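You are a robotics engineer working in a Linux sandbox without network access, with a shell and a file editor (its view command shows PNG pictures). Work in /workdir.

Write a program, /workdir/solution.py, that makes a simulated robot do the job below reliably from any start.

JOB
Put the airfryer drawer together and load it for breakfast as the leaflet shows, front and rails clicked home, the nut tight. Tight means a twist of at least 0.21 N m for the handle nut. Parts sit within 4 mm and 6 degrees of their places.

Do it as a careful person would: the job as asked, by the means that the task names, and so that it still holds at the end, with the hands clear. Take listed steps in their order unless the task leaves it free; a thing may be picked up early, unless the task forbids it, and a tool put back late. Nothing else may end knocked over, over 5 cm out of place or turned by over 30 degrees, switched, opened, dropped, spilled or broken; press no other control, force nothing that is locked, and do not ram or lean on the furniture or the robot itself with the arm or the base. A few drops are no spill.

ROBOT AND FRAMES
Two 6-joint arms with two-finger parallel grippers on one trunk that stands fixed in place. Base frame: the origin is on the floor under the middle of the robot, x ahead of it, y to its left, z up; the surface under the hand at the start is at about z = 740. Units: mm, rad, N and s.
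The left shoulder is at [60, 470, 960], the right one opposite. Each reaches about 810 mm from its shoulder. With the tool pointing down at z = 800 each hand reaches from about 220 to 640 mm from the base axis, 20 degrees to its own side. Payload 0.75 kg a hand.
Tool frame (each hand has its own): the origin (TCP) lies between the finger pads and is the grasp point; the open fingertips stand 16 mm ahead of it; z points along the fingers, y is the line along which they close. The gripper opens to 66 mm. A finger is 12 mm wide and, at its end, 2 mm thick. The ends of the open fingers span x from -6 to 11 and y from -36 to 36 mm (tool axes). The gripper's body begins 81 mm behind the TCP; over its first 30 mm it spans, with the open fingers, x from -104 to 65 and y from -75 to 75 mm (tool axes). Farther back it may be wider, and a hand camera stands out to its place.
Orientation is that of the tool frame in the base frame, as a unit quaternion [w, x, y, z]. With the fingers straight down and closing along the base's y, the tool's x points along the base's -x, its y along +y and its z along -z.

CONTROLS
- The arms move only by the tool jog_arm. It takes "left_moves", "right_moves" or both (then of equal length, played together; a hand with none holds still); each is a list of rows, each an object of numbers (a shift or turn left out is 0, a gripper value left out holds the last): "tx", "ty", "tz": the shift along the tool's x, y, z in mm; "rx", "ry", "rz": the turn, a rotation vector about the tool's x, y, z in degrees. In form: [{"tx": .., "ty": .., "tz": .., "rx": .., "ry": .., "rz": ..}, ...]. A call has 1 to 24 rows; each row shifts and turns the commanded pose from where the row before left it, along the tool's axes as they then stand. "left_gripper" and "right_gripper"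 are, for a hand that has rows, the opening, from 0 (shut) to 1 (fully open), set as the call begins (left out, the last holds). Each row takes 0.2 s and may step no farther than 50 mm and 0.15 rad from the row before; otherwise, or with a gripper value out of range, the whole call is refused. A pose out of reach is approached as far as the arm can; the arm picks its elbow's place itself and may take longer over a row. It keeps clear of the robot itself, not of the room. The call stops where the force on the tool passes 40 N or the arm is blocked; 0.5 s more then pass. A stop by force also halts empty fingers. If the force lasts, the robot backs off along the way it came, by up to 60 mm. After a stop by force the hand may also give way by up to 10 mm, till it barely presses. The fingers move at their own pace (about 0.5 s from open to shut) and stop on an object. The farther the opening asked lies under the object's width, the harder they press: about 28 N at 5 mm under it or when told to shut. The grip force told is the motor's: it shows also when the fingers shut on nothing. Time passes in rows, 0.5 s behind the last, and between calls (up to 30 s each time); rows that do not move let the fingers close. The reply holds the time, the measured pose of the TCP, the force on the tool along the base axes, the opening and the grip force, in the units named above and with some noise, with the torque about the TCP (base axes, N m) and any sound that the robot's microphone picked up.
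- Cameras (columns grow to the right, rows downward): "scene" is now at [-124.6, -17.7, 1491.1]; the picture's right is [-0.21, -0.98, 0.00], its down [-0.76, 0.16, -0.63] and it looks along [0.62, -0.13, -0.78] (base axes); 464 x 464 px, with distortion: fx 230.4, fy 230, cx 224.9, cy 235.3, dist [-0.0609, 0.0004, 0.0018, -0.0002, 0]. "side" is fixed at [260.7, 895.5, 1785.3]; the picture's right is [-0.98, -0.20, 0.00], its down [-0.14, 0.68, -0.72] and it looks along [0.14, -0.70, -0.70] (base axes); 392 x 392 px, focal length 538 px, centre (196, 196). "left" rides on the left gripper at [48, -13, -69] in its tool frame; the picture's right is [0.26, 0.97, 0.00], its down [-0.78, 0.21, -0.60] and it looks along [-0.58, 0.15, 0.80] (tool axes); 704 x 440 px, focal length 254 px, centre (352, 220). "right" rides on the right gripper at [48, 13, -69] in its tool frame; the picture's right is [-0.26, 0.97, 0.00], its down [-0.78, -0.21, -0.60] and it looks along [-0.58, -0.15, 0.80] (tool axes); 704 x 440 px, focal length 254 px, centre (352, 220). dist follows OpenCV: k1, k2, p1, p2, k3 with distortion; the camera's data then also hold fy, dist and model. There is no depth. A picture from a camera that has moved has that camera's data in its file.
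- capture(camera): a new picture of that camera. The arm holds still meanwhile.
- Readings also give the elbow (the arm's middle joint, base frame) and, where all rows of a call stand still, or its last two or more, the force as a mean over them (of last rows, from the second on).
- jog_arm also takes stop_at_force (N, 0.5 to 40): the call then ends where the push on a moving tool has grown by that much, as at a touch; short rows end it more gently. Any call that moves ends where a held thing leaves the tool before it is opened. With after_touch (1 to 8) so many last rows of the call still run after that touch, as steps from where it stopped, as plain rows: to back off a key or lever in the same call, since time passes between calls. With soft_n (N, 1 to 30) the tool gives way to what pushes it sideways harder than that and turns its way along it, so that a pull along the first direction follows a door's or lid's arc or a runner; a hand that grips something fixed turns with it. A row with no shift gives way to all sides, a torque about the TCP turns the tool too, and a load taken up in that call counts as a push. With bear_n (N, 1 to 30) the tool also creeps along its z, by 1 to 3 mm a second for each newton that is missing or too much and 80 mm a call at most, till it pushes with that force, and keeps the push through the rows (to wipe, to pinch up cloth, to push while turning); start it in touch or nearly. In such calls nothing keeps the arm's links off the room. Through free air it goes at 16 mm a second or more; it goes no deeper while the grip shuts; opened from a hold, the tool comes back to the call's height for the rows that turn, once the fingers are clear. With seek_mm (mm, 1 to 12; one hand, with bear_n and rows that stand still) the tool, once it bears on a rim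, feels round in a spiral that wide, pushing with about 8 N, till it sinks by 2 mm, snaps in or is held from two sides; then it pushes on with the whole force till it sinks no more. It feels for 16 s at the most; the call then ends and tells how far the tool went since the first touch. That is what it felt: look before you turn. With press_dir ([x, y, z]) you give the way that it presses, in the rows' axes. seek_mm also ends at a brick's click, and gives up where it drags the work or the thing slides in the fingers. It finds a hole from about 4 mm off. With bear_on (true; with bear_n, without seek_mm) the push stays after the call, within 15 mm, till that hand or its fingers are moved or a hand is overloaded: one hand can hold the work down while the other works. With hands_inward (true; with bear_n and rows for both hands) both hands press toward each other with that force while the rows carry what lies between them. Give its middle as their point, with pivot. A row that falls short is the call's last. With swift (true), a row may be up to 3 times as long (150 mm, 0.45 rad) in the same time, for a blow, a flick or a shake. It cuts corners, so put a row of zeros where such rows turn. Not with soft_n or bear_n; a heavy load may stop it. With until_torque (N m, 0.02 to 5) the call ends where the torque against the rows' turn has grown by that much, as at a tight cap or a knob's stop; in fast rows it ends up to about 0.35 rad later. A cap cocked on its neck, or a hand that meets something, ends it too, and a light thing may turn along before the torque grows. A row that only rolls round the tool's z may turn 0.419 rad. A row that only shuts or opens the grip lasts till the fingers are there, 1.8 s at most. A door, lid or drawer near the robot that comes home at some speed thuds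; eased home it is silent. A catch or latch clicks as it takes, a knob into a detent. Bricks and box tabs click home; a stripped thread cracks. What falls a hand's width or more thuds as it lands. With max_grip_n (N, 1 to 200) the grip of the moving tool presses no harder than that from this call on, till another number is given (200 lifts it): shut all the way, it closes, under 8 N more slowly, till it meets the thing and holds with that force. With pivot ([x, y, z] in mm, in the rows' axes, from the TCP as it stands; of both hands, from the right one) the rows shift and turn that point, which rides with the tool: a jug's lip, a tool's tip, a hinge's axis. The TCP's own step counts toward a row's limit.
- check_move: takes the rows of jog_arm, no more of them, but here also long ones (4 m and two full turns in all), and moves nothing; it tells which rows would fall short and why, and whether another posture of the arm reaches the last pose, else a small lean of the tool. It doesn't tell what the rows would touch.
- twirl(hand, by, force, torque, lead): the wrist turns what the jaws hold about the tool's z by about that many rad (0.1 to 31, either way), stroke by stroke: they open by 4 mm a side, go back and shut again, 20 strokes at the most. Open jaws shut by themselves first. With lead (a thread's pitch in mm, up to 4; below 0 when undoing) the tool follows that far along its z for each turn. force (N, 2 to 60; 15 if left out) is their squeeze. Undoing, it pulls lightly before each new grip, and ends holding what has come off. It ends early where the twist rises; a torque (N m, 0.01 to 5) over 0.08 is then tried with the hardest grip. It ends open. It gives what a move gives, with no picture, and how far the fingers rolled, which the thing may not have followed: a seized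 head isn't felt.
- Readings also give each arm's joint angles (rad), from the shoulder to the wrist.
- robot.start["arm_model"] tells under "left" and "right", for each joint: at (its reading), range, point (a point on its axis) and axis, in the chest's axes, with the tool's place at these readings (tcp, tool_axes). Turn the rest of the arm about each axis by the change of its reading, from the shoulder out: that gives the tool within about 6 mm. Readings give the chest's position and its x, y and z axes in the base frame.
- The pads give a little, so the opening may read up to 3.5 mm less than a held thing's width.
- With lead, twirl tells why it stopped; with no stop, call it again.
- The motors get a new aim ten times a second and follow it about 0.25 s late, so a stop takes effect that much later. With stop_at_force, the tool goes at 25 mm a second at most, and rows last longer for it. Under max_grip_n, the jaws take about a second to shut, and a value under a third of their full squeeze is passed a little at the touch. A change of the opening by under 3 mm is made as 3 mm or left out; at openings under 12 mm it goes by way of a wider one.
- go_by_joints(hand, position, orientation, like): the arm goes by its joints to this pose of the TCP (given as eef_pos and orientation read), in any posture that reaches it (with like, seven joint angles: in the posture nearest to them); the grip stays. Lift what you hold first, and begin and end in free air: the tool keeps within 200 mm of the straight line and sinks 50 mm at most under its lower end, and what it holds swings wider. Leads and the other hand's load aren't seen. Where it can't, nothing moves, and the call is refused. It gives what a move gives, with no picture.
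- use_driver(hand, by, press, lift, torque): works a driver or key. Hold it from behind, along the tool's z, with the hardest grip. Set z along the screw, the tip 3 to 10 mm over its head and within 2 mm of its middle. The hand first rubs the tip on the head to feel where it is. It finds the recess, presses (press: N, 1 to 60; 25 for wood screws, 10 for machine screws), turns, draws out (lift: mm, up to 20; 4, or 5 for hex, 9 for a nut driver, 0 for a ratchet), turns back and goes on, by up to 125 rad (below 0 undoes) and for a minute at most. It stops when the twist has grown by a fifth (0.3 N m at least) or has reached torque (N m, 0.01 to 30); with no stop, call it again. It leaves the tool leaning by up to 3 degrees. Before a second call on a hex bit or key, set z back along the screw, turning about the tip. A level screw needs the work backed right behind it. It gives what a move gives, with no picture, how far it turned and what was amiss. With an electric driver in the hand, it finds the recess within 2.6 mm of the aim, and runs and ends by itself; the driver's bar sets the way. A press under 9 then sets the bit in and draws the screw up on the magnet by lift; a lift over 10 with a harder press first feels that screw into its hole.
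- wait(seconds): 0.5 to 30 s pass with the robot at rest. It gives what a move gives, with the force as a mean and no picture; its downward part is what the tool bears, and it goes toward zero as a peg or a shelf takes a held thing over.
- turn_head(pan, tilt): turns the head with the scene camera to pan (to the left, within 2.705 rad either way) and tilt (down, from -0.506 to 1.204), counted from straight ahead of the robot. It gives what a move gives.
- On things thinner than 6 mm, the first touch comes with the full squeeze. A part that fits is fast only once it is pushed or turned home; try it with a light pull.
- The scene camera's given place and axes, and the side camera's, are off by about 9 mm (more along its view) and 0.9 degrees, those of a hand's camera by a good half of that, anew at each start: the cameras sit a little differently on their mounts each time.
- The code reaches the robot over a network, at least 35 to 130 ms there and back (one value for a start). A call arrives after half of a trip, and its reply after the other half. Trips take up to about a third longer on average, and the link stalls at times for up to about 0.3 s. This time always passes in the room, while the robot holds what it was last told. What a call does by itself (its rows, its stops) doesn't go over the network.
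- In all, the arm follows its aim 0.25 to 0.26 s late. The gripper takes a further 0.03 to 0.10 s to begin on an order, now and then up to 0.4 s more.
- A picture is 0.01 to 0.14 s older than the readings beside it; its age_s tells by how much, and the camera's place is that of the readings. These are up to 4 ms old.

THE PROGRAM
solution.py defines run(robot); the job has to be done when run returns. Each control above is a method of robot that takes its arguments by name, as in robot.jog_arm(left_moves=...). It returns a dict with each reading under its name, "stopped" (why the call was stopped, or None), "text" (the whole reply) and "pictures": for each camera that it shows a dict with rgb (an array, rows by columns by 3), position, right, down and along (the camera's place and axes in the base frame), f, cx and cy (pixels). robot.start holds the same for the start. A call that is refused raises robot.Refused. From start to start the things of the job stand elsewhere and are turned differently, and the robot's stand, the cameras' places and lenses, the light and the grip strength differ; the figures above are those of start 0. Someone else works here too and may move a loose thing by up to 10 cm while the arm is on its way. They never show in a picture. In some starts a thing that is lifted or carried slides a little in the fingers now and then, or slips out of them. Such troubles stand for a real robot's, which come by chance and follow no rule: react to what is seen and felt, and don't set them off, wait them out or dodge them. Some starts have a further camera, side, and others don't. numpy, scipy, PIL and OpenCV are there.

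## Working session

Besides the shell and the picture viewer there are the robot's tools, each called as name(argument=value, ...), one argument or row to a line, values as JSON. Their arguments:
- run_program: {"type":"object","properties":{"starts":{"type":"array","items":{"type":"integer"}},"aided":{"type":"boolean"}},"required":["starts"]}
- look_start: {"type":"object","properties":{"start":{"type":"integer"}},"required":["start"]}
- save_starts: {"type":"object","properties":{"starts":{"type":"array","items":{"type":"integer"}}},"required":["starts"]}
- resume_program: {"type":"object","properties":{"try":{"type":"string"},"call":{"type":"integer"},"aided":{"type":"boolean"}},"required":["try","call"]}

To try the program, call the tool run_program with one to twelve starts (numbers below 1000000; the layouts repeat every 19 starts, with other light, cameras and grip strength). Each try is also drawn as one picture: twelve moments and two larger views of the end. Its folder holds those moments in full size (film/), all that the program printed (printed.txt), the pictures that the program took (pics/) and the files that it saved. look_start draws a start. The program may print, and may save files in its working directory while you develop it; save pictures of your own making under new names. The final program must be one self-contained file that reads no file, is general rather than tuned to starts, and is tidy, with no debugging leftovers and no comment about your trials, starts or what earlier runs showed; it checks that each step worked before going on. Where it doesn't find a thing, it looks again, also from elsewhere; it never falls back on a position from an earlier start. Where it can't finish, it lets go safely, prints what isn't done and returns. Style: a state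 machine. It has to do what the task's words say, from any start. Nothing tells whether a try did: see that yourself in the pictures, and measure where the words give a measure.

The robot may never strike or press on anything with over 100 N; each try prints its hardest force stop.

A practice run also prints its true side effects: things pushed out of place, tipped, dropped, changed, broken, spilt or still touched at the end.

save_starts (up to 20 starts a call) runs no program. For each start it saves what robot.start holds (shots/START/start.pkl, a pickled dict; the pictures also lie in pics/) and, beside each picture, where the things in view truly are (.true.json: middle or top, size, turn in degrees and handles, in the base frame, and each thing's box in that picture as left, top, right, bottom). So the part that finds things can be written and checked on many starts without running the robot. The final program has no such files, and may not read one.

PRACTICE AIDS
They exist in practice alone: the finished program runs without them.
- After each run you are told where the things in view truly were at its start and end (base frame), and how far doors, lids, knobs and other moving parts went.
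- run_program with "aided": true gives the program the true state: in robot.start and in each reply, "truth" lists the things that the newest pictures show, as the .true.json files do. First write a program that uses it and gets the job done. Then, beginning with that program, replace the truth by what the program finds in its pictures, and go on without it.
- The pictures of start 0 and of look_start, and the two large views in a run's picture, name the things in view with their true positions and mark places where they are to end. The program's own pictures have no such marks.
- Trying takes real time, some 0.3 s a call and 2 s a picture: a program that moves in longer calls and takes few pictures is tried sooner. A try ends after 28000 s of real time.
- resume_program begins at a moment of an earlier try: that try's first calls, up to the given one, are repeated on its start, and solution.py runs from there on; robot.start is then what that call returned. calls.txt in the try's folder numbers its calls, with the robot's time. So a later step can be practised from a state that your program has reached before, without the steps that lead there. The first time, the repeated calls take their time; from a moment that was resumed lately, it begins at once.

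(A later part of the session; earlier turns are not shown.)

```bash
cd /workdir/dev; cat /tmp/mix.txt | tail -70 | cut -c1-160; ps aux | grep mix.py | head -3; wc -l src/*.py
```

```text
300 17s worst 2  OK | rail 1l20(528,258,8) | rail 1r30(586,-477,90) | pull r10 (527,-142,-61)>(387,-22,-61) | NUT
301 29s worst 2  OK | rail 1l20(354,170,-170) | rail 0r0(590,-430,89) | pull r0 (536,-125,-96)>(396,-25,-66) | NUT
302 115s worst 2  OK | rail 0r0(353,-334,-90) | rail 0l20(564,346,-153) | pull r30 (582,-29,89)>(442,-9,179) | NUT
303 118s worst 8  OK | om 0l6(486,216,1) | rail 8l50(369,165,-117) | rail 0r0(341,-441,-90) | pull r10 (555,-165,39)>(435,-25,-66) | NUT
304 73s worst 2  OK | om 1l6(607,280,8) | rail 2l40(500,245,-110) | rail 1r0(403,-338,-2) | pull r0 (591,-157,-75)>(431,-37,-60) | NUT
305 56s worst 6  OK | tm 0l6(465,260,2) | om 1r6(349,-362,162) | rail 6r90>10(370,263,39) | rail 0r0(628,-466,91) | pull r30 (611,-85,-138)>(411,-5,-78) | NUT
306 59s worst 3  OK | rail 1r10(353,-330,-90) | rail 0l10(536,357,167) | pull l40 (597,-6,-55)>(437,14,-145) | pull r10 (437,14,-145)>(437,-6,170) | NUT
307 44s worst 2  OK | rail 1r10(593,-340,-89) | rail 0l0(375,370,-167) | pull l20 (537,40,43)>(417,20,163) | pull l0 (417,20,163)>(397,20,178) | NUT
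308 37s worst 3  OK | rail 1r10(343,-306,-91) | rail 0l10(539,407,172) | pull l20 (622,39,-89)>(462,-1,-164) | pull r10 (462,-1,-164)>(442,-1,166) | NUT
309 33s worst 2  OK | rail 1r10(403,-247,-180) | rail 0l10(486,240,122) | pull l30 (592,4,-134)>(452,-16,-179) | NUT
310 34s worst 3  OK | tm 1l21(577,89,-89) | rail 3l30(438,247,100) | rail 1r0(414,-354,-0) | pull r10 (584,-111,89)>(444,-51,-16) | pull r0 (444,-51,-16)>(424,-
311 20s worst 2  OK | rail 2l30(383,265,23) | rail 1r0(628,-440,-90) | pull r10 (573,-91,-74)>(433,-31,-59) | NUT
312 21s worst 2  OK | rail 2l30(473,282,26) | rail 0r0(589,-427,92) | pull r10 (531,-129,90)>(391,-29,-60) | NUT
313 21s worst 2  OK | rail 1r10(621,-396,-95) | rail 0l0(387,216,153) | pull r30 (621,-36,-90)>(461,-16,-165) | pull r0 (461,-16,-165)>(441,-16,180) | NUT
314 24s worst 4  OK | handle 2r30(359,-200,-3) | rail 4l90>10(329,-332,-92) | rail 0l0(407,235,161) | pull l30 (623,-1,-90)>(443,19,-165) | pull l0 (443,19,-165
315 26s worst 2  OK | rail 0r10(590,-364,-91) | rail 0l0(524,389,-175) | pull r10 (537,-16,-105)>(397,4,180) | NUT
316 23s worst 2  OK | tm 1r6(575,-363,91) | rail 2l20(523,299,13) | rail 1r10(292,-462,91) | pull r10 (527,-97,-72)>(387,-57,-42) | NUT
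317 26s worst 7  OK | tm 0l6(360,299,1) | rail 7r90>10(436,281,26) | rail 1r0(628,-425,-88) | pull r30 (594,-111,115)>(434,-31,10) | pull r0 (434,-31,10)>(434,-
318 29s worst 3  OK | tm 1r21(371,-346,-136) | rail 3r10(627,-441,96) | rail 2r0(359,-476,88) | pull r10 (574,-98,-156)>(414,-38,-81) | NUT
319 31s worst 5  OK | tm 0l6(487,174,-64) | rail 4r0(401,-348,0) | rail 5r90>20(583,294,-11) | pull r10 (546,-128,127)>(426,-8,-83) | pull r0 (426,-8,-83)>(426,
320 37s worst 2  OK | rail 1r10(622,-387,-91) | rail 0l0(413,384,145) | pull r20 (616,-57,70)>(416,-17,160) | pull l0 (416,-17,160)>(436,3,175) | NUT
321 36s worst 7  OK | tm 1r6(355,-407,2) | om 1r6(623,-411,-170) | rail 7r40>30(414,243,-167) | rail 5r90>0(522,230,16) | pull r20 (612,-152,-36)>(432,-52,-51) 
322 40s worst 3  OK | tm 0r12(397,-263,-67) | rail 1l10(549,321,41) | rail 3l20(412,187,-161) | pull r10 (534,-73,68)>(434,-13,-37) | pull r0 (434,-13,-37)>(434
323 41s worst 6  OK | rail 3l10(557,366,-174) | rail 6l90>0(367,-419,-84) | pull r20 (591,-8,-105)>(451,-28,-165) | pull r0 (451,-28,-165)>(451,-8,-180) | NUT
324 61s worst 5  OK | rail 5l40(481,282,22) | rail 1r0(628,-486,-91) | pull r0 (583,-107,-59)>(423,-27,-59) | NUT
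325 70s worst 2  OK | om 0l6(427,185,13) | rail 1l20(534,309,-4) | rail 1r30(589,-485,-90) | pull r10 (529,-103,36)>(389,-23,-54) | NUT
326 76s worst 2  OK | tm 1l6(379,178,-124) | rail 2l20(343,242,-114) | rail 0r0(588,-455,91) | pull r20 (572,-61,-89)>(392,-61,-59) | NUT
327 75s worst 5  OK | tm 1r6(355,-407,2) | om 1l6(388,233,34) | rail 5r90>0(536,198,38) | rail 2r30(626,-473,-93) | pull r10 (559,-181,34)>(419,-41,-71) | NUT
328 55s worst 4  OK | rail 0r10(625,-388,-92) | rail 4r90>10(404,262,103) | pull r30 (621,-36,-90)>(441,4,-165) | pull r0 (441,4,-165)>(441,-16,180) | NUT
329 58s worst 2  OK | rail 0r10(589,-366,91) | rail 0l0(453,414,177) | pull l30 (597,-23,-104)>(397,-3,-179) | NUT
330 77s worst 5  OK | tm 0l6(424,299,-0) | rail 5r90>10(340,250,91) | rail 1r0(629,-474,90) | pull r0 (561,-118,74)>(541,-158,89) | pull r10 (541,-158,89)>(401,
331 43s worst 2  OK | om 1l6(566,343,-0) | rail 2l10(397,178,-142) | rail 2r0(395,-293,-179) | pull r10 (545,-49,-90)>(425,-9,-60) | NUT
332 25s worst 3  OK | handle 2r0(391,-197,-156) | rail 2r20(625,-333,87) | rail 0l0(571,443,-179) | pull r30 (549,2,110)>(429,-18,170) | NUT
333 23s worst 4  OK | rail 1r10(622,-391,-94) | rail 4r90>10(533,393,-172) | pull l30 (605,1,-137)>(445,1,178) | NUT
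334 24s worst 3  OK | rail 2r10(341,-348,90) | rail 0l10(549,197,150) | pull l30 (545,1,-90)>(445,21,-165) | pull l10 (445,21,-165)>(445,-19,180) | NUT
335 30s worst 4  OK | om 0r12(398,-331,-115) | rail 4r0(625,-471,-88) | rail 4r90>0(556,295,7) | pull r0 (540,-105,-88)>(400,-45,-88) | NUT
336 58s worst 16  FAIL | plate 3l30(560,169,-51) | om 11l31(593,32,85) | rail 16r90>40(397,-182,-73) | rail 1r0(341,-509,89) | pull r10 (579,-148,-177)>(479,-28
337 24s worst 4  OK | tm 1l6(431,166,-117) | rail 2l40(452,251,-156) | rail 4l90>0(332,-500,91) | pull r20 (615,-137,-88)>(415,-37,-58) | NUT
338 20s worst 4  OK | rail 4r90>10(351,263,-79) | rail 0r0(589,-408,-91) | pull r20 (562,-60,59)>(382,-0,-61) | NUT
339 24s worst 2  OK | tm 1l6(352,198,-131) | rail 0r0(588,-448,-92) | rail 1l20(512,100,-38) | pull r0 (567,-107,-150)>(367,-47,-90) | NUT
340 21s worst 2  OK | rail 1l10(582,331,17) | rail 1r0(341,-443,-89) | pull r30 (629,-83,-89)>(429,-3,-59) | NUT
341 27s worst 2  OK | tm 0l6(516,273,-47) | rail 2r0(398,-345,2) | rail 1r0(629,-421,-87) | pull r20 (628,-101,107)>(448,-81,-178) | pull r10 (448,-81,-178)>(40
342 29s worst 2  OK | nut 0r0(368,-334,-138) | tm 0l6(526,269,-56) | rail 2r10(626,-432,-91) | rail 1l30(415,260,-66) | pull r0 (575,-109,-62)>(415,-49,-92) | N
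343 19s worst 5  OK | rail 4r90>10(361,200,-150) | rail 5l50>20(590,-471,-90) | pull r10 (485,-131,96)>(385,-11,-54) | NUT
344 29s worst 5  OK | tm 0l6(376,300,-4) | om 0l6(355,138,-97) | rail 5l20(535,263,33) | rail 4l90>0(340,-474,90) | pull r10 (564,-75,-7)>(424,-15,-67) | NUT
345 31s worst 4  OK | rail 0l0(443,201,146) | plate 2l0(548,319,18) | rail 4l0(375,212,75) | pull l20 (542,-9,-6)>(562,111,9) | rail 1r10(619,-399,-94) | pull l
346 23s worst 2  OK | rail 2l10(526,340,7) | rail 0r0(589,-397,-91) | pull r0 (495,-49,-90)>(395,-9,-60) | NUT
347 22s worst 4  OK | rail 4r90>10(388,177,33) | rail 1r0(340,-410,91) | pull r20 (629,-133,-89)>(429,-33,-59) | NUT
agent    23788  0.0  0.0   4320  2692 ?        S    20:17   0:00 grep mix.pywc: 'src/*.py': No such file or directory
```

```bash
cd /workdir; ls runs/072_start513 | head -30; cat runs/072_start513/printed.txt | cut -c1-220 | head -80
```

```text
calls.txt
film
film.png
log.pk
pics
printed.txt
solution.py
state_0.pk
state_103.pk
state_123.pk
state_13.pk
state_134.pk
state_137.pk
state_174.pk
state_177.pk
state_190.pk
state_196.pk
state_213.pk
state_234.pk
state_238.pk
state_240.pk
state_242.pk
state_256.pk
state_261.pk
state_291.pk
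state_293.pk
state_295.pk
state_308.pk
state_311.pk
state_327.pk
[134] set_down: the rail is not where it was
[832] check: the orange mould does not sit in its place
[953] decide: there is no way to put the rail in
[957] decide: there is no way to put the rail in
[959] decide: there is no way to put the rail in
[961] decide: there is no way to put the rail in
[963] decide: there is no way to put the rail in
[965] decide: there is no way to put the rail in
[967] decide: there is no way to put the rail in
JUDGE 14/14 seen, worst 454.1 spit[ 248 -205  -69]y-39t0 spit[ 279 -230  -69]y-39t0 spit[ 310 -255  -69]y-39t0 spit[ 341 -280  -69]y-39t0 rail[447  -9 -82]y-39t90
calls 968 clock 1694 real 1436 cpu 179 troubles 9
```

```bash
cd /workdir/dev; kill 23414; ls; ls ../src 2>/dev/null; cat build.py; cat tr.sh; sh tr.sh 072_start513 100 137 200
```

```text
__pycache__
bears.py
build.py
clicks.py
col.py
crop.py
det0.py
det1.py
drags.py
e1.py
ed.py
ends.py
ex.py
f.sh
falls.py
fin0.py
fin1.pkl
fin1.py
fit0.pkl
fit0.py
fit1.pkl
fit1.py
gauge0.py
kin0.py
kin1.py
kin2.py
kin3.py
lay.py
leaf.py
lib.py
lint.py
mix.py
mkstate.py
nutlog.py
ov0.py
pall.sh
pend.py
pics.py
plan0.py
plates.py
plot.py
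prel.py
ptrack.py
resid.py
resid2.py
resume.txt
rl.py
seeks.py
servo0.py
servo1.py
servo2.py
servo3.py
shapes0.py
sheet.py
show.py
slips.py
stat0.py
stiff.py
stop.txt
stop0.txt
t_body.py
t_collect.py
t_front.py
t_handle.py
t_log.py
t_nut.py
t_nut2.py
t_pan.py
t_servo.py
t_stair.py
tmp.py
tmp2.py
tr.sh
views.py
why.py
a_geom.py
b_shape.py
c_parts.py
d_arm.py
e_world.py
f_sight.py
g_world.py
h_find.py
i_move.py
j_grasp.py
k_plan.py
l_hands.py
m_job.py
"""python3 dev/build.py [test]  -> solution.py (with dev/t_<test>.py appended)"""
import sys,glob
def source(): return '\n\n'.join(open(f).read() for f in sorted(glob.glob('/workdir/src/*.py')))
if __name__=='__main__':
    s=source()
    if sys.argv[1:]: s=s.replace('except Exception as trouble','except Trouble as trouble')
    for a in sys.argv[1:]: s+='\n\n'+open(f'/workdir/dev/t_{a}.py').read()
    open('/workdir/solution.py','w').write(s);compile(s,'s','exec');print(s.count('\n'),'lines')
# tr.sh tag from to
awk -v a=$2 -v b=$3 '{n=substr($1,2,length($1)-2)+0; if (n>=a && n<=b) print}' $(ls -d /workdir/runs/*$1 | tail -1)/trace.txt | sed -e 's/  */ /g' -e 's/\[ /[/g' -e 's/; the commanded pose.*//' -e 's/, real.*//' | cut -c1-${4:-210}
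[101] closed 25.2 [-0.6 -0. -0.3] rot[-0. -0.1 -0. ]
[103] look l rail:0.71/83 grip [-0.5 -0. 0. ] rot[0. -0.1 -0.5] w25.2
[103] == hand_over rail (231 s
[105] look l board:0.84/31 pan:0.80/25 rail:0.72/83 grip [-0.6 -0. -0.1] rot[0.3 0.1 -0.6] w25.2
[109] look r pan:0.73/30 plate:0.78/81 rail:0.74/108 
[111] look r plate:0.76/64 mould:0.79/28 rail:0.72/141 
[116] closed 10.3 [0.9 0. 0.4] rot[0. 0. 0.]
[123] look r rail:0.77/132 grip [-1.6 0. -1. ] rot[0.3 0.2 0.1] w10.0
[123] == set_down rail (273 s
[126] look r spit:0.76/26 spit:0.81/28 rail:0.71/133 grip [-1.5 -0. -1.3] rot[0.3 0. 0. ] w10.0
[128] look r spit:0.75/26 rail:0.73/133 grip [-1.6 -0. -1.2] rot[0.4 0.1 0. ] w10.0
[130] look r rail:0.72/133 grip [-1.6 -0. -1.2] rot[0.4 0.1 0. ] w10.0
[134] look r front:0.78/29 spit:0.77/29 rail:0.41/124 
[134] !! set_down: the rail is not where it was
[134] == recover (291 s
[134] == search rail (291 s
[137] look r board:0.84/56 pan:0.79/41 front:0.78/81 spit:0.81/32 handle:0.83/25 rail:0.45/78 
[137] == arrange (298 s
[137] == drag (298 s
```

```bash
cd /workdir; cat src/l_hands.py
```

```text
# ---------------------------------------------------------------- taking parts and setting them down

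SHUT, ROCK = 1., 2.2
NUT_SWING, NUT_OPENING, NUT_TIGHT, NUT_LIMIT = 14 * DEG, 36., .24, .34


class Worker(Mover):
    """A hand that takes parts and sets them down, watching them through its camera."""

    def __init__(self, world, hand):
        super().__init__(world, hand)
        self.mate, self.picture, self.seen, self.watching, self.frictions = None, None, {}, False, []

    # looking

    def look(self, thorough=False):
        """Takes a picture and fits all things to it; a loose part that doesn't show where it should is doubted.
        A thorough look first tries whether the pan, or the other hand's load, fits better a little way off."""
        world = self.world
        self.picture = world.take(self.hand)
        self.seen = track(world, self.picture)
        if thorough:
            regain(world, self.picture, self.mate.hand, spread(6., 1.), .72)
            regain(world, self.picture, world.pan, spread((6., 6., 1.), (.2, .2, 2.)), .7)
            self.seen = track(world, self.picture)
        for part in world.parts:
            sightings = [sighting for thing, sighting in self.seen.items() if thing is part or thing.rides_on(part)]
            amount = sum(sighting.amount for sighting in sightings)
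            if part.parent is None and amount > 20:
                part.doubted = sum(each.share * each.amount for each in sightings) < (FAIR if part.doubted else .3) * amount

    def look_both(self):
        if self.mate.watching:
            self.mate.look(thorough=True)
        self.look(thorough=True)

    def look_into_pan(self, doubt):
        """Looks from above, where the pan shows all round, at a plate that may lie so far off."""
        world = self.world
        self.face(world.pan.middle, 300)
        for thing in (world.pan, world.plate):
            thing.loosen(doubt * spread((1., 1., 0), (0, 0, .5)))
        self.look(thorough=True)

    def share(self, thing):
        return self.seen[thing].share if thing in self.seen else 0.

    def spot(self, part):
        """Makes sure of a part before the hand; a loose one may have been moved."""
        world = self.world
        self.look()
        if part.parent:
            sure = regain(world, self.picture, part, spread(4., 3.)) > .45
        else:
            take_white(world, self.picture)
            sure = find(world, self.picture, part, part.middle, 120, max(FAIR, self.share(part) + .02)) or self.share(part) > .5
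        part.doubted = not sure
        if not sure:
            raise Trouble(f'the {part.name} is not where it was')
        if not part.carried:
            weigh_ends(world, self.picture, part)

    def watch(self, part, base):
        self.watching = super().watch(part, base)

    # going about

    def go_aside(self):
        self.watching = False
        return super().go_aside()

    def park(self):
        """Goes aside; if the other hand is in the way, that goes first."""
        if not (self.go_aside() or (self.mate.go_aside() and self.go_aside())):
            raise Trouble(f'the {self.arm.side} hand has no free way aside')

    def travel(self, T):
        """Goes through free air to a pose, by way of its place at the side if need be."""
        if not self.reach_one([self.joints(T)]):
            self.park()
            if not self.reach_one([self.joints(T)]):
                self.hand.shunned.append(T)
                raise Trouble(f'the {self.arm.side} hand has no free way')

    # holding

    def pinches(self, grasp):
        return max(SHUT, grasp.width - 5) < self.arm.width < grasp.width + 3

    def check_hold(self, doubt=1.):
        """Makes sure that the part is still in the fingers, and sees how it sits there."""
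        hand, part = self.hand, self.hand.held
        lever, before = part.local[:3, 3] - PAD, self.share(part)
        part.loosen(doubt * hand.grasp.play((1., .3, 1.), (2., 3., 1.), lever))
        hand.catch_up(.15)
        self.look()
        share = self.share(part)
        if share < max(.62, before - .05):
            share = regain(self.world, self.picture, part, hand.grasp.play((4., .4, 7.), (4., 10., 2.), lever))
        if self.arm.width < SHUT:
            self.lose_hold()
            raise Trouble(f'the {part.name} has left the fingers')
        part.turn_like(hand.T @ inv(hand.grasp.T))
        if not (part.slid or (self.pinches(hand.grasp) and share > .3)):
            part.slid = True
            raise Trouble(f'the {part.name} has slid in the fingers')

    def lose_hold(self):
        part = self.hand.held
        part.put(part.T, spread(4., 4.))
        part.found, part.votes, self.hand.held, self.hand.grasp = False, 0., None, None

    def approach(self, part, grasp, start):
        """Goes before a part that was at start, and tells whether it still is."""
        self.arm.grip(grasp.opening)
        self.travel(backed(start @ grasp.take, STANDOFF))
        self.spot(part)
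        part.turn_like(start)
        return apart(part.T, start) < 12

    def close_on(self, part, grasp):
        hand = self.hand
        self.advance(backed(part.T @ grasp.take, 25), 10.)
        self.look()
        if part in self.seen and self.share(part) < .3:
            part.doubted = True
            raise Trouble(f'the {part.name} is no longer before the fingers')
        self.come_to(backed(part.T @ grasp.take, 20), 1.)
        self.advance(part.T @ grasp.take, 5.)
        if not self.come_to(part.T @ grasp.take, 1.2, 2):
            raise Trouble(f'the fingers are held up beside the {part.name}')
        self.arm.grip(0, grasp.squeeze)
        if not self.pinches(grasp):
            self.arm.grip(grasp.opening)
            part.doubted = True
            raise Trouble(f'the fingers did not get the {part.name}')
        if part.parent is None:
            part.came_from = at_rest(self.world, part)
        local = inv(hand.T) @ part.T
        point, R = apply(local, grasp.point) * [1, 0, 1], rot(np.cross(local[:3, :3] @ grasp.T[:3, 1], EY)) @ local[:3, :3]
        part.put(pose(point - R @ grasp.point, R), grasp.play((1.5, .4, 1.5), (2., 3., 1.), -R @ grasp.point), hand)
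        hand.held, hand.grasp = part, grasp
        part.seated = part.fast = part.slid = False

    def advance(self, goal, step, settle=True):
        stopped = self.glide(goal, step, settle)
        if stopped:
            raise Trouble(f'the {self.arm.side} hand was stopped: {stopped}')

    def rise(self, or_leave=False):
        """Lifts the held part off what it lies on, or out of its seat. If it doesn't come, it may be left there."""
        part, start = self.hand.held, self.hand.T
        over_seat = part.seat.offset(part)[:3, 3]
        height = max(30., part.seat.entry + 15 - over_seat[2]) if np.linalg.norm(over_seat[:2]) < 30 else 30.
        stopped = self.glide(lifted(start, height), 6.)
        if stopped and or_leave and self.arm.width > SHUT:
            self.leave()
            self.world.pan.doubted = True
        if stopped:
            raise Trouble(f'the {self.arm.side} hand was stopped in lifting: {stopped}')
        self.check_hold()

    def drag(self, poses):
        """Slides the held pan through poses in short steps, and leaves off if it strays from them."""
        world, pan = self.world, self.hand.held
        way = [at_rest(world, pan), *poses]
        steps = [blend(A, B, share) for A, B in zip(way, way[1:]) for share in np.linspace(0, 1, int(apart(A, B) / 21) + 2)[1:]]
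        for k, T in enumerate(steps + steps[-1:] * 3):
            self.advance(self.towing(T), 7., settle=False)
            lever = pan.local[:3, 3] - PAD
            swivel = np.c_[hinged(spread(1., 1.), lever), hinged(5 * DEG, lever)[:, 3:] @ self.hand.T[2, :3]]
            pan.loosen(swivel)
            self.look()
            regain(world, self.picture, pan, swivel, .7)
            off = apart(at_rest(world, pan), T)
            if off > 24 or (off < 4 and k + 1 >= len(steps)):
                break

    def towing(self, T):
        """The tool's pose that takes the held pan to T. It swivels in the fingers, so they turn ahead by as much if they can."""
        hand, grasp = self.hand, self.hand.grasp
        swivel = rotvec(hand.T[:3, :3] @ (at_rest(self.world, hand.held) @ grasp.T)[:3, :3].T)[2]
        tools = np.array([lifted(T @ pose(grasp.point, rz(turn)) @ pose(-grasp.point) @ grasp.T, 1.)
                          for turn in np.linspace(np.clip(swivel, -22 * DEG, 22 * DEG), 0, 5)])
        return tools[np.argmax(np.isfinite(strain(hand, tools)))]

    def tool_for(self, T):
        return T @ inv(self.hand.held.local)

    def reaches_seat(self):
        """Whether the arm can bring the part to its seat as it now sits in the fingers."""
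        seat = self.hand.held.seat
        tools = [self.tool_for(lifted(seat.T, height)) for height in (0, seat.entry + 5)]
        return all(self.arm.reaches(T, self.hand.joints_for(T)) for T in tools)

    def carry(self, T):
        self.travel(self.tool_for(T))
        self.check_hold(.4)

    def line_up(self, target, within=1.2, tries=3):
        """Brings the held part to a pose that is told anew after each look; tells how far off it stays, its height counting less."""
        part = self.hand.held
        for _ in range(tries):
            free = self.come_to(self.tool_for(target()), .9 * within, 3)
            if self.mate.watching:
                self.mate.look()
            self.check_hold(.15)
            off = apart(lifted(part.T, .7 * (target()[2, 3] - part.T[2, 3])), target())
            if off < within or not free:
                break
        return off if free else np.inf

    def lower(self, T):
        self.advance(self.tool_for(T), 3., settle=False)

    def sink(self):
        """Lowers the held part into its seat in short steps, until it stays behind. Once it is in, it draws a loose base along.
        The front isn't borne on yet, as it would click between two calls, unheard."""
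        part = self.hand.held
        seat, bias = part.seat, self.arm.bias.copy()
        for height in np.arange(seat.height(part) - 3, -seat.beyond, -3):
            self.lower(lifted(seat.T if height > seat.entry - 7 else seat.goal, height))
            behind = seat.height(part) - height
            if behind < 1.5:
                bias = self.arm.bias.copy()
            elif behind > 3.5:
                break
        self.arm.bias = bias
        self.touched(.5)

    def seek(self, force, width):
        self.arm.bear(force, -UP, [{'tz': 0}] * 8, seek_mm=width)
        self.touched(1.)

    def press(self, force):
        """Presses straight down, and rocks the held part a little so that it doesn't bind."""
        rocking = [{'ty': ROCK * way} for way in (0, 0, 0, 0, 0, 1, 1, 0, -1, -1, -1, -1, 0, 1, 1, 0)]
        self.arm.bear(force, unit(self.arm.give(-UP) * [.6, .6, 1]), rocking)
        self.touched(1.)

    def perched(self):
        """If the held part is a rail with one end up on a lug of the pan, toward which end it slopes down; else 0."""
        part = self.hand.held
        offset = part.seat.offset(part)
        slope = rotvec(offset[:3, :3])[1] / DEG
        return np.sign(slope) * (part in self.world.rails and offset[2, 3] > 2 and abs(slope) > .7)

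    def edge_over(self):
        """Takes the weight off a perched rail, and slides it until its low end bears against the other lug."""
        rail, way, bias = self.hand.held, self.perched(), self.arm.bias.copy()
        offset = rail.seat.offset(rail)
        steps = [pose((along, 0, 3.), offset[:3, :3]) for along in np.linspace(offset[0, 3], 6 * way, 4)]
        for step in steps + [pose((5 * way, 0, 1.)), pose((4 * way, 0, -1.))]:
            self.lower(rail.seat.T @ step)
            self.arm.bias = bias.copy()
        self.touched(1.)

    def holds_fast(self):
        """Pulls lightly at the held part, tells whether the pan comes along, and goes down again."""
        world, part, start, bias = self.world, self.hand.held, self.hand.T, self.arm.bias.copy()
        self.mate.watch(part, world.pan)
        self.look_both()
        self.glide(lifted(start, 15), 4.)
        self.arm.bias = bias.copy()
        watcher = self.mate if self.mate.watching else self
        regain(world, world.take(watcher.hand), world.pan, spread((3., 3., 7.), (2.5, 2.5, 1.)))
        fast = abs(part.seat.height(part)) < 5.5
        self.glide(start, 4.)
        self.arm.bias = bias
        world.pan.put(at_rest(world, world.pan), resting_doubt(world, world.pan, world.pan.T))
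        self.look_both()
        return fast

    def touched(self, share):
        """The held part has borne on its base, which may have given way; looks how they stand now."""
        world, base = self.world, self.hand.held.seat.base
        world.pan.loosen(share * spread((3., 3., 0), (0, 0, 1.5)))
        if base is world.plate:
            base.loosen(spread((2., 2., 0), (0, 0, 1.)))
            for mould in world.moulds:
                if mould.parent is base:
                    mould.loosen(spread((.7, .7, 0), 0))
        self.check_hold()
        if self.mate.watching:
            self.mate.look(thorough=True)

    def feel_down(self):
        """Lowers the held part until it meets something."""
        part = self.hand.held
        self.glide(lifted(self.hand.T, TABLE_TOP - apply(part.T, part.shape.all)[:, 2].min()), 4., False, stop_at_force=8.)

    def leave(self):
        """Lets go of a part that isn't well in hand, once it rests on something; it has to be looked for then."""
        self.feel_down()
        self.arm.grip(self.hand.grasp.release)
        self.lose_hold()

    def let_go(self):
        """Opens the fingers as far as they have room, and tells where the part was then. If they meet something, they ease off."""
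        world, hand, grasp, part = self.world, self.hand, self.hand.grasp, self.hand.held
        T, width = part.T, max(grasp.release, self.arm.width)
        near = world.obstacles(but=[hand]) + [(part.shape, T)] * (not grasp.inside)
        while width + 3 <= min(OPEN, grasp.width + (18 if grasp.inside else 30)) and all(
                world.clear(hand_bodies(backed(hand.T, way), width + 3), near, 2.5) for way in (0, 25, 50)):
            width += 3
        self.arm.grip(width)
        if self.arm.width < width - 3:
            self.arm.grip(max(self.arm.width - 4, grasp.width + 3))
        hand.held = hand.grasp = None
        hand.catch_up(.1)
        return T

    def put_down(self):
        """Leaves the held part standing where it is. The front tips easily, so it is let go by steps."""
        part = self.hand.held
        for spare in (4, 8, 12) if part is self.world.front else ():
            self.arm.grip(self.hand.grasp.width + spare)
        self.let_go()
        T = at_rest(self.world, part)
        part.put(T, resting_doubt(self.world, part, T))
        self.withdraw()

    def withdraw(self, way=60.):
        """Draws the fingers back; if they catch, it shuts them a little for that."""
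        goal = backed(self.hand.T, way)
        if 'force' in (self.glide(goal, 10.) or ''):
            self.world.pan.doubted = True
            self.arm.grip(self.arm.width - 4)
            self.advance(goal, 5.)

    def poke(self, front, poke):
        """Pushes along a front that lies on its face, or presses down its foot until it falls back to lean on its boss."""
        self.advance(backed(poking(front.T, poke)[0], 20), 10.)
        self.look()
        self.arm.grip(0, 10.)
        self.come_to(backed(poking(front.T, poke)[0], 12), 1.)
        front.doubted, front.detours = True, front.detours + 1
        for T in poking(front.T, poke):
            self.advance(T, 4., settle=False)
        self.advance(lifted(self.hand.T, 90), 10.)

    # turning the nut

    def centre_on_nut(self, way):
        """Looks at the nut, and puts the open fingers about it for a stroke."""
        world = self.world
        world.pan.loosen(spread((1.5, 1.5, .1), (.1, .1, .7)))
        world.nut.loosen(spread((.15, .15, .7), .3))
        world.handle.loosen(spread((.1, .1, .4), (.4, .8, 1.5)))
        self.look()
        if self.share(world.nut) < .55 and regain(world, self.picture, world.nut, spread((1.5, 1.5, 3.), 1.)) < .3:
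            raise Trouble('the nut is not between the fingers')
        if world.handle in self.seen and self.share(world.handle) < .55:
            self.refit_handle()
        self.come_to(self.nut_grip(way), 1.)

    def refit_handle(self):
        """Fits the handle to the last picture afresh, as it may have swung about its stud."""
        handle = self.world.handle
        handle.put(handle.seat.local @ pose(R=rz(yaw_of(handle.local))), spread(.5, 1.), self.world.front)
        regain(self.world, self.picture, handle, spread((.1, .1, .7), (.5, 2.5, 6.)))

    def nut_grip(self, way):
        nut = self.world.nut
        return nut_grips(pose(nut.T[:3, 3], nut.seat.T[:3, :3]))[way] @ pose(R=rz(-NUT_SWING))

    def stroke(self, way, firm):
        """Turns the nut by one short stroke, and tells the twist that it bore. A light stroke slips on a nut that is down."""
        arm, swing = self.arm, 2 * NUT_SWING
        stopped = arm.roll(0, 200., 4, swing, 10, until_torque=NUT_LIMIT) if firm else arm.roll(0, 15., 5, swing, 2)
        if stopped:
            arm.grip(NUT_OPENING)
            self.centre_on_nut(way)
            return NUT_LIMIT * ('torque' in stopped)
        twist = arm.twist
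        if arm.roll(NUT_OPENING, 200., 2, -swing, 2):
            raise Trouble('the fingers caught beside the nut')
        self.frictions.append(-arm.twist)
        return twist - np.mean(self.frictions)

    def stroke_back(self):
        for width, swing in ((NUT_OPENING, 2 * NUT_SWING), (0, -2 * NUT_SWING), (NUT_OPENING, 0)):
            if self.arm.roll(width, 200., 4, swing, 4):
                raise Trouble('the fingers caught in undoing the nut')

    def draw_straight(self, grasp):
        """Shuts the fingers about the end of the handle where that should be, and sees how it stands then."""
        world, handle = self.world, self.world.handle

        def turn():
            return handle.T @ pose(R=rz(-yaw_of(handle.local))) @ inv(handle.T)

        self.arm.grip(OPEN)
        self.advance(backed(turn() @ handle.T @ grasp.T, 20), 10.)
        self.advance(turn() @ handle.T @ grasp.T, 5.)
        if not self.come_to(turn() @ handle.T @ grasp.T, 1.):
            raise Trouble('the fingers are held up beside the handle')
        self.arm.grip(0, 10.)
        for _ in range(3 * self.pinches(grasp)):
            world.pan.loosen(spread((1.5, 1.5, .1), (.1, .1, .7)))
            handle.loosen(spread((.7, .7, .4), (.8, .8, 3.)))
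            self.look(thorough=True)
            if abs(yaw_of(handle.local)) < 1.5 * DEG:
                break
            self.come_to(turn() @ self.hand.T, .8, 2)
        self.arm.grip(OPEN)
        self.withdraw(STANDOFF)
        self.look(thorough=True)
        self.refit_handle()
```

```bash
cd /workdir; cat src/m_job.py | head -420
```

```text
# ---------------------------------------------------------------- the job

SURVEY = ((130, -10, 460), (330, -20, 340), (90, -90, 330), (90, 90, 360))
MOST_STEPS, MOST_TROUBLES, MOST_SEARCHES, MOST_MISSES, MOST_PECKS, MOST_DRAGS = 900, 50, 6, 2, 4, 8
MOST_STROKES, MOST_STRAIGHTENINGS, MOST_DEAD_ENDS = 180, 3, 7


class Job:
    """The job as a state machine: each state is a method that does one step, checks it, and names the next."""

    def __init__(self, robot):
        self.world = World(robot)
        left, right = (Worker(self.world, hand) for hand in self.world.hands.values())
        left.mate, right.mate = right, left
        self.workers = {left.hand: left, right.hand: right}
        self.state, self.plan, self.way, self.fixed, self.arranged = self.get_ready, None, None, [self.world.board], False
        self.active, self.nut_way, self.twists, self.reluctance = None, 0, [], FIRST_DRAG
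        self.steps = self.troubles = self.surveys = self.drags = self.pecks = self.strokes = self.straightenings = self.inspections = 0

    def step(self):
        """Whatever goes wrong in a step, the hands get clear and the job is taken up anew."""
        self.steps += 1
        try:
            self.state = self.state()
        except Exception as trouble:
            self.troubles += 1
            print(f'{self.state.__name__}: {trouble}')
            self.state = self.recover
        if self.state and (self.steps > MOST_STEPS or self.troubles > MOST_TROUBLES):
            self.state = self.finish

    @property
    def holder(self):
        return next((worker for worker in self.workers.values() if worker.hand.held), None)

    def nearest(self, place):
        """The hands that hold nothing, the one nearer to a place first."""
        free = [worker for worker in self.workers.values() if not worker.hand.held]
        return sorted(free, key=lambda worker: np.linalg.norm(worker.arm.shoulder - place))

    def loose_parts(self):
        return [part for part in self.world.parts if part.parent is None]

    # finding the parts

    def get_ready(self):
        """Takes the hands aside, and lets each camera learn its place from the fingers."""
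        world = self.world
        try_seats(world)
        for worker in self.workers.values():
            worker.park()
        for hand in world.hands.values():
            for width, fitter, subject in ((30., acquire, world), (OPEN, fit, world.known)):
                hand.arm.grip(width)
                fitter(subject, world.take(hand), {hand: finger_edges(hand.arm.width, hand.camera.local[:3, 3])})
        picture = world.take()
        find_board(world, picture)
        take_stock(world, picture, [world.pan, world.front, world.nut, *world.moulds, *world.spits])
        return self.survey

    def survey(self):
        """Each hand looks over its half of the board, from other places each time."""
        world = self.world
        scatter, self.surveys = min(90., 45. * self.surveys), self.surveys + 1
        for worker in self.nearest(CENTRE):
            worker.mate.park()
            for x, y, distance in SURVEY:
                B, (dx, dy) = world.board.T, world.rng.uniform(-scatter, scatter, 2)
                if worker.face(apply(B, (worker.arm.sign * x + dx, y + dy, 10)), distance, (90, 78, 66, 54), B[:3, 0]):
                    take_stock(world, world.take(worker.hand), self.loose_parts())
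        return self.find_ledge if world.pan.found else self.decide

    def find_ledge(self):
        """Looks down beside the ends of the pan until it is plain which of them has the ledge."""
        world = self.world
        for end in (150, -150, 200, -200):
            if world.pan.votes >= 2:
                break
            place = apply(world.pan.T, (end, 0, 10))
            worker = self.nearest(place)[0]
            worker.mate.park()
            if worker.face(place, 300):
                take_stock(world, world.take(worker.hand), [])
        return self.decide

    def search(self):
        """Looks for a part where it was last, with one hand and then the other, and else all over the board."""
        world, part = self.world, self.wanted()
        part.searches += 1
        workers = self.nearest(part.middle)
        if part.best is None or part.searches > len(workers):
            part.found = part.doubted = False
            return self.survey
        worker, place = workers[part.searches - 1], np.r_[part.middle[:2], BOARD_TOP + 20]
        worker.mate.park()
        if worker.face(place, 240 + part.shape.radius, (90, 78, 66, 54)):
            worker.look()
            take_white(world, worker.picture)
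            part.doubted = False
            share = worker.share(part)
            part.found = bool(find(world, worker.picture, part, place, 220, max(FAIR, share + .02))) or share > FAIR
            if not part.found and part.seat and np.linalg.norm((place - part.seat.T[:3, 3])[:2]) < 100:
                try_poses(world, worker.picture, part, [part.seat.T], doubt=lambda *_: spread(3., 2.), parent=part.seat.base, plain=.3)
        return self.decide

    def wanted(self):
        """A part that has to be looked for: one that isn't needed yet is sought less long."""
        for part in self.world.parts:
            if part.found and not part.doubted:
                part.searches = 0
            elif part.searches < (MOST_SEARCHES if part in (self.world.pan, self.next_part()) else 3):
                return part
        return None

    def next_part(self):
        return next((part for part in self.world.leaflet if not part.seated), None)

    # choosing the next step

    def decide(self):
        world, part, self.active = self.world, self.next_part(), None
        if self.wanted():
            return self.search
        if not world.pan.found:
            return self.finish
        if self.holder:
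            return self.think_again
        if not self.arranged:
            return self.arrange
        if world.nut.seated and not world.nut_tight and self.strokes < MOST_STROKES:
            return self.reach_nut
        if part is None:
            return self.inspect
        if not part.found:
            return self.finish
        self.plan = plan_fitting(world, part) or plan_making_room(world, part)
        if self.plan is None:
            if part.stuck >= MOST_DEAD_ENDS:
                return self.finish
            self.arranged, part.stuck = False, part.stuck + 1
            for other in self.loose_parts():
                other.doubted = other.found and np.linalg.norm(other.middle - part.middle) < 130
            raise Trouble(f'there is no way to put the {part.name} in')
        return self.fetch

    def think_again(self):
        """Plans anew for a part that is still held after some trouble; if it keeps missing or has slid, it is taken afresh."""
        world, part = self.world, self.holder.hand.held
        fitting = self.arranged and part is self.next_part() and part.misses < MOST_MISSES and not part.slid
        self.plan = plan_fitting(world, part) if fitting else None
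        self.plan = self.plan or plan_clearing(world, part, [world.pan.T] if self.arranged else self.way)
        if self.plan is None:
            raise Trouble(f'there is no place for the {part.name}')
        return self.deliver

    def arrange(self):
        """Clears the way of the pan, and drags it to where both hands can work in it. A part that it hems in is freed first."""
        world = self.world
        stuck = [part for part in self.loose_parts() if part.found and part.stuck == 1]
        hemmed = [part for part in stuck if hems_in(world.pan.T, part) and self.drags < MOST_DRAGS]
        self.way, blockers = plan_drag(world, self.fixed, self.reluctance, *hemmed[:1])
        self.reluctance = FIRST_DRAG
        blockers += [part for part in stuck if not hemmed and hems_in(self.way[-1], part)]
        if blockers:
            plans = (plan_clearing(world, part, self.way) for part in blockers if part.detours < 3)
            self.plan = next(filter(None, plans), None)
            if self.plan:
                return self.fetch
            blockers[0].stuck += 1
            if blockers[0].stuck > 1:
                self.fixed.append(blockers[0])
            return self.arrange
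        if len(self.way) > 1 and self.drags < MOST_DRAGS:
            return self.drag
        if hemmed:
            hemmed[0].stuck += 1
            return self.arrange
        self.arranged, self.fixed = True, [world.board]
        world.share_out()
        return self.decide

    def drag(self):
        pan = self.world.pan
        hand, grasp, poses = plan_pull(self.world, self.way)
        worker = self.active = self.workers[hand]
        worker.mate.park()
        self.drags += 1
        if worker.approach(pan, grasp, pan.T) and not self.wanted():
            worker.close_on(pan, grasp)
            worker.drag(poses)
            worker.put_down()
            pan.doubted = True
        return self.decide

    # taking a part to its place

    def fetch(self):
        plan, worker = self.plan, self.workers[self.plan.hand]
        worker.mate.park()
        if not worker.approach(plan.part, plan.grasp, plan.start):
            return self.decide
        self.active = worker
        part, seat = plan.part, plan.part.seat
        if plan.grasp in ROCKS + SHOVES:
            worker.poke(part, plan.grasp)
            return self.decide
        nearly_home = plan.final and not plan.second and (
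            self.world.binds(part) or (part.parent and apart(part.T, seat.T) < 12 and seat.height(part) < 4.5))
        worker.close_on(part, plan.grasp)
        if nearly_home and seat.push:
            worker.mate.watch(part, seat.base)
            worker.look_both()
            return self.push_home
        if nearly_home and not seat.feel:
            part.shifts, self.pecks = part.shifts + 1, 0
            return self.set_right
        worker.rise()
        return self.deliver

    def deliver(self):
        self.active = self.holder
        return self.hand_over if self.plan.second else self.fit_in if self.plan.final else self.set_down

    def hand_over(self):
        plan, giver = self.plan, self.holder
        taker = giver.mate
        taker.park()
        giver.carry(plan.meeting)
        self.active = taker
        taker.approach(plan.part, plan.second, plan.part.T)
        taker.close_on(plan.part, plan.second)
        giver.arm.grip(giver.hand.grasp.opening)
        giver.hand.held = giver.hand.grasp = plan.second = None
        plan.hand = taker.hand
        giver.withdraw(45.)
        giver.park()
        taker.check_hold()
        return self.deliver

    def set_down(self):
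        """The front is top-heavy toward its boss, so it is set down leaning a little the other way."""
        worker, part = self.holder, self.plan.part
        target = self.plan.target @ pose(R=ry(-2 * DEG * (part is self.world.front)))
        worker.carry(lifted(target, 25))
        if part.slid:
            worker.leave()
            return self.recover
        worker.line_up(lambda: lifted(target, 10), 3., 2)
        worker.lower(lifted(target, -1.5))
        worker.put_down()
        part.detours, part.misses, part.stuck = part.detours + 1, 0, 0
        worker.spot(part)
        return self.decide

    def fit_in(self):
        """Brings the held part over its seat, with the other hand's camera on it where its own doesn't show enough."""
        world, worker, part = self.world, self.holder, self.plan.part
        seat = part.seat
        part.misses += 1
        if worker.reaches_seat():
            worker.carry(seat.T @ seat.waiting)
        if not worker.reaches_seat():
            part.misses = MOST_MISSES
            raise Trouble(f'the seat is out of reach as the {part.name} is held')
        if part is world.front or vagueness(world, worker.picture, part, seat.base) > seat.play + .1:
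            worker.mate.watch(part, seat.base)
            worker.look_both()
        if world.pan.doubted:
            raise Trouble('the pan is not where it was')
        self.pecks = 0
        return self.insert

    def insert(self):
        """Lines the part up and lowers it into its seat. If it is held up, it tries again, and at last feels for the way in."""
        worker, part = self.holder, self.plan.part
        seat = part.seat
        self.pecks += 1
        for height in np.arange(seat.entry + 5, 20, -25) if seat.entry > 40 else (seat.entry + 5,):
            if worker.line_up(lambda: lifted(seat.T, height), seat.play) > 4 and seat.height(part) > seat.caught:
                raise Trouble(f'the {part.name} does not come into line with its seat')
        worker.sink()
        if seat.height(part) > seat.caught and seat.feel and self.pecks > 1:
            worker.seek(10. if seat.push else 6., seat.feel)
        if seat.has_caught(part):
            return self.push_home if seat.push else self.set_right if seat.base is self.world.pan else self.release
        if self.pecks >= MOST_PECKS:
            raise Trouble(f'the {part.name} does not find the way into its seat')
        worker.advance(lifted(worker.hand.T, seat.entry + 4 - seat.height(part)), 4.)
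        return self.insert

    def push_home(self):
        """Presses the part until it clicks. If it doesn't, it is let go to right itself, and taken anew for a harder push:
        a rail by its comb, as the fingers would slide on its sides. At last a light pull tells whether it is fast all the same."""
        world, worker, part = self.world, self.holder, self.plan.part
        bears, front = worker.hand.grasp.bears, part is world.front
        for harder in (6., 9., 11.) if bears else (3. * min(2, part.pushes) * front,):
            for _ in range(2 - bears):
                if not world.rig.clicked and worker.perched():
                    worker.edge_over()
            if not world.rig.clicked:
                worker.press(part.seat.push + harder)
        part.pushes += 1
        part.fast = world.rig.clicked or ((part.pushes > 2 if front else bears) and worker.holds_fast())
        if not (part.fast or front):
            if bears or worker.perched():
                raise Trouble(f'the {part.name} did not click home')
            part.seat.costs = part.seat.costs + [8 * (not grasp.bears) for grasp in GRASPS['rail']]
        return self.release

    def set_right(self):
        """Takes up the play that the plate and the spits have in their seats; the more tries, the more of it is granted.
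        A hand that holds the plate sees too little of the pan, so it goes by its readings."""
        worker, part = self.holder, self.plan.part
        seat = part.seat
        if np.hypot(*seat.offset(part)[:2, 3]) < 1.2 + .2 * self.pecks or self.pecks > MOST_PECKS:
            return self.release
        self.pecks += 1
        if part is self.world.plate:
            worker.come_to(worker.tool_for(lifted(seat.T, seat.height(part) + .5)), .7)
        else:
            worker.line_up(lambda: lifted(seat.T, 2.), 1., 2)
            worker.sink()
        return self.set_right

    def release(self):
        worker, part = self.holder, self.plan.part
        seat, rig, T = part.seat, self.world.rig, worker.let_go()
        part.fast, rig.clicked = part.fast or (rig.clicked and seat.push > 0), False
        local = seat.local if part.fast or part is self.world.front else inv(seat.base.T) @ T
        sigma = spread(.3, .3) if part.fast else spread(1.5, 2.)
        if seat.base is self.world.front:
            local[:2, 3], sigma[:2] = seat.local[:2, 3], .5
        part.put(local, sigma, seat.base)
        worker.withdraw()
        return self.check

    def check(self):
        """Sees whether the part sits in its place, now that the hand is off it."""
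        world, worker, part = self.world, self.workers[self.plan.hand], self.plan.part
        if part in world.moulds:
            world.plate.loosen(spread((1., 1., 0), (0, 0, .5)))
        worker.look_both()
        if worker.share(part) < .5:
            worker.spot(part)
        if part is world.plate:
            return self.gauge
        part.seated = self.sits(part)
        if not part.seated:
            raise Trouble(f'the {part.name} does not sit in its place')
        if part in world.moulds and all(mould.seated for mould in world.moulds):
            world.plate.shifts = 0
            return self.gauge
        return self.decide

    def gauge(self):
        """Tells from above whether the plate lies in the middle of the pan, and again once the moulds may have shifted it."""
        world, worker = self.world, self.nearest(self.world.pan.middle)[0]
        world.plate.seated = False
        worker.mate.park()
        worker.look_into_pan(3.)
        world.plate.seated = self.sits(world.plate)
        return self.decide

    def sits(self, part):
        """The handle droops until its nut is tight, and the nut begins above its place. The plate counts with its moulds."""
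        world = self.world
        if part.seat.push:
            return part.fast
        part.turn_like(part.seat.T)
        shift = part.middle - apply(part.seat.T, part.kind.middle)
        turn = np.linalg.norm(rotvec(part.seat.offset(part)[:3, :3])) / DEG
        if part in (world.handle, world.nut):
            return np.linalg.norm(shift) < 8 and turn < 12
        riders = [mould.middle - mould.seat.goal[:3, 3] for mould in world.moulds if mould.parent is part and mould.seated]
        limit = min(3.8, 2.2 + .4 * part.shifts + 1.6 * part.seated)
        return max(np.hypot(*each[:2]) for each in [shift] + riders) < limit and abs(shift[2]) < 4.5 and turn < 5

    # the nut

    def reach_nut(self):
        """Puts the fingers of the hand that is best placed about the nut."""
        grips = nut_grips(self.world.nut.seat.T)
        options = [(cost, worker, way) for hand, worker in self.workers.items() for way, cost in enumerate(strain(hand, grips))]
        _, worker, way = min(options, key=lambda option: option[0])
        self.active, self.nut_way, self.twists = worker, way, []
        worker.mate.park()
        worker.arm.grip(NUT_OPENING)
        worker.travel(backed(worker.nut_grip(way), 45))
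        worker.look()
        worker.come_to(backed(worker.nut_grip(way), 25), 1.)
        worker.advance(worker.nut_grip(way), 5.)
        return self.run_down

    def run_down(self):
        """Runs the nut down with light strokes; a firm one after every few tells whether it is down."""
        worker, way, nut = self.active, self.nut_way, self.world.nut
        worker.centre_on_nut(way)
        twists = [worker.stroke(way, firm) for firm in (False, False, False, False, True)]
        self.strokes += len(twists)
        down = nut.seat.height(nut) < -2.5 and (twists[-1] > .15 or np.median(twists) > .1)
        if down and self.handle_askew(3.8 * DEG):
            return self.slacken
        return self.pull_up if down or self.strokes > MOST_STROKES - 40 else self.run_down

    def handle_askew(self, limit):
        return abs(yaw_of(self.world.handle.local)) > limit and self.straightenings < MOST_STRAIGHTENINGS

    def slacken(self):
        """Frees a handle that the nut has dragged askew."""
        self.straightenings += 1
        for _ in range(3):
            self.active.centre_on_nut(self.nut_way)
            self.active.stroke_back()
        self.active.withdraw()
        return self.straighten

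    def straighten(self):
        handle = self.world.handle
        options = [(cost + grasp.cost, worker, grasp) for hand, worker in self.workers.items()
                   for cost, grasp in zip(takes(self.world, handle, hand)[0], GRASPS['handle']) if grasp in HANDLE_END]
```

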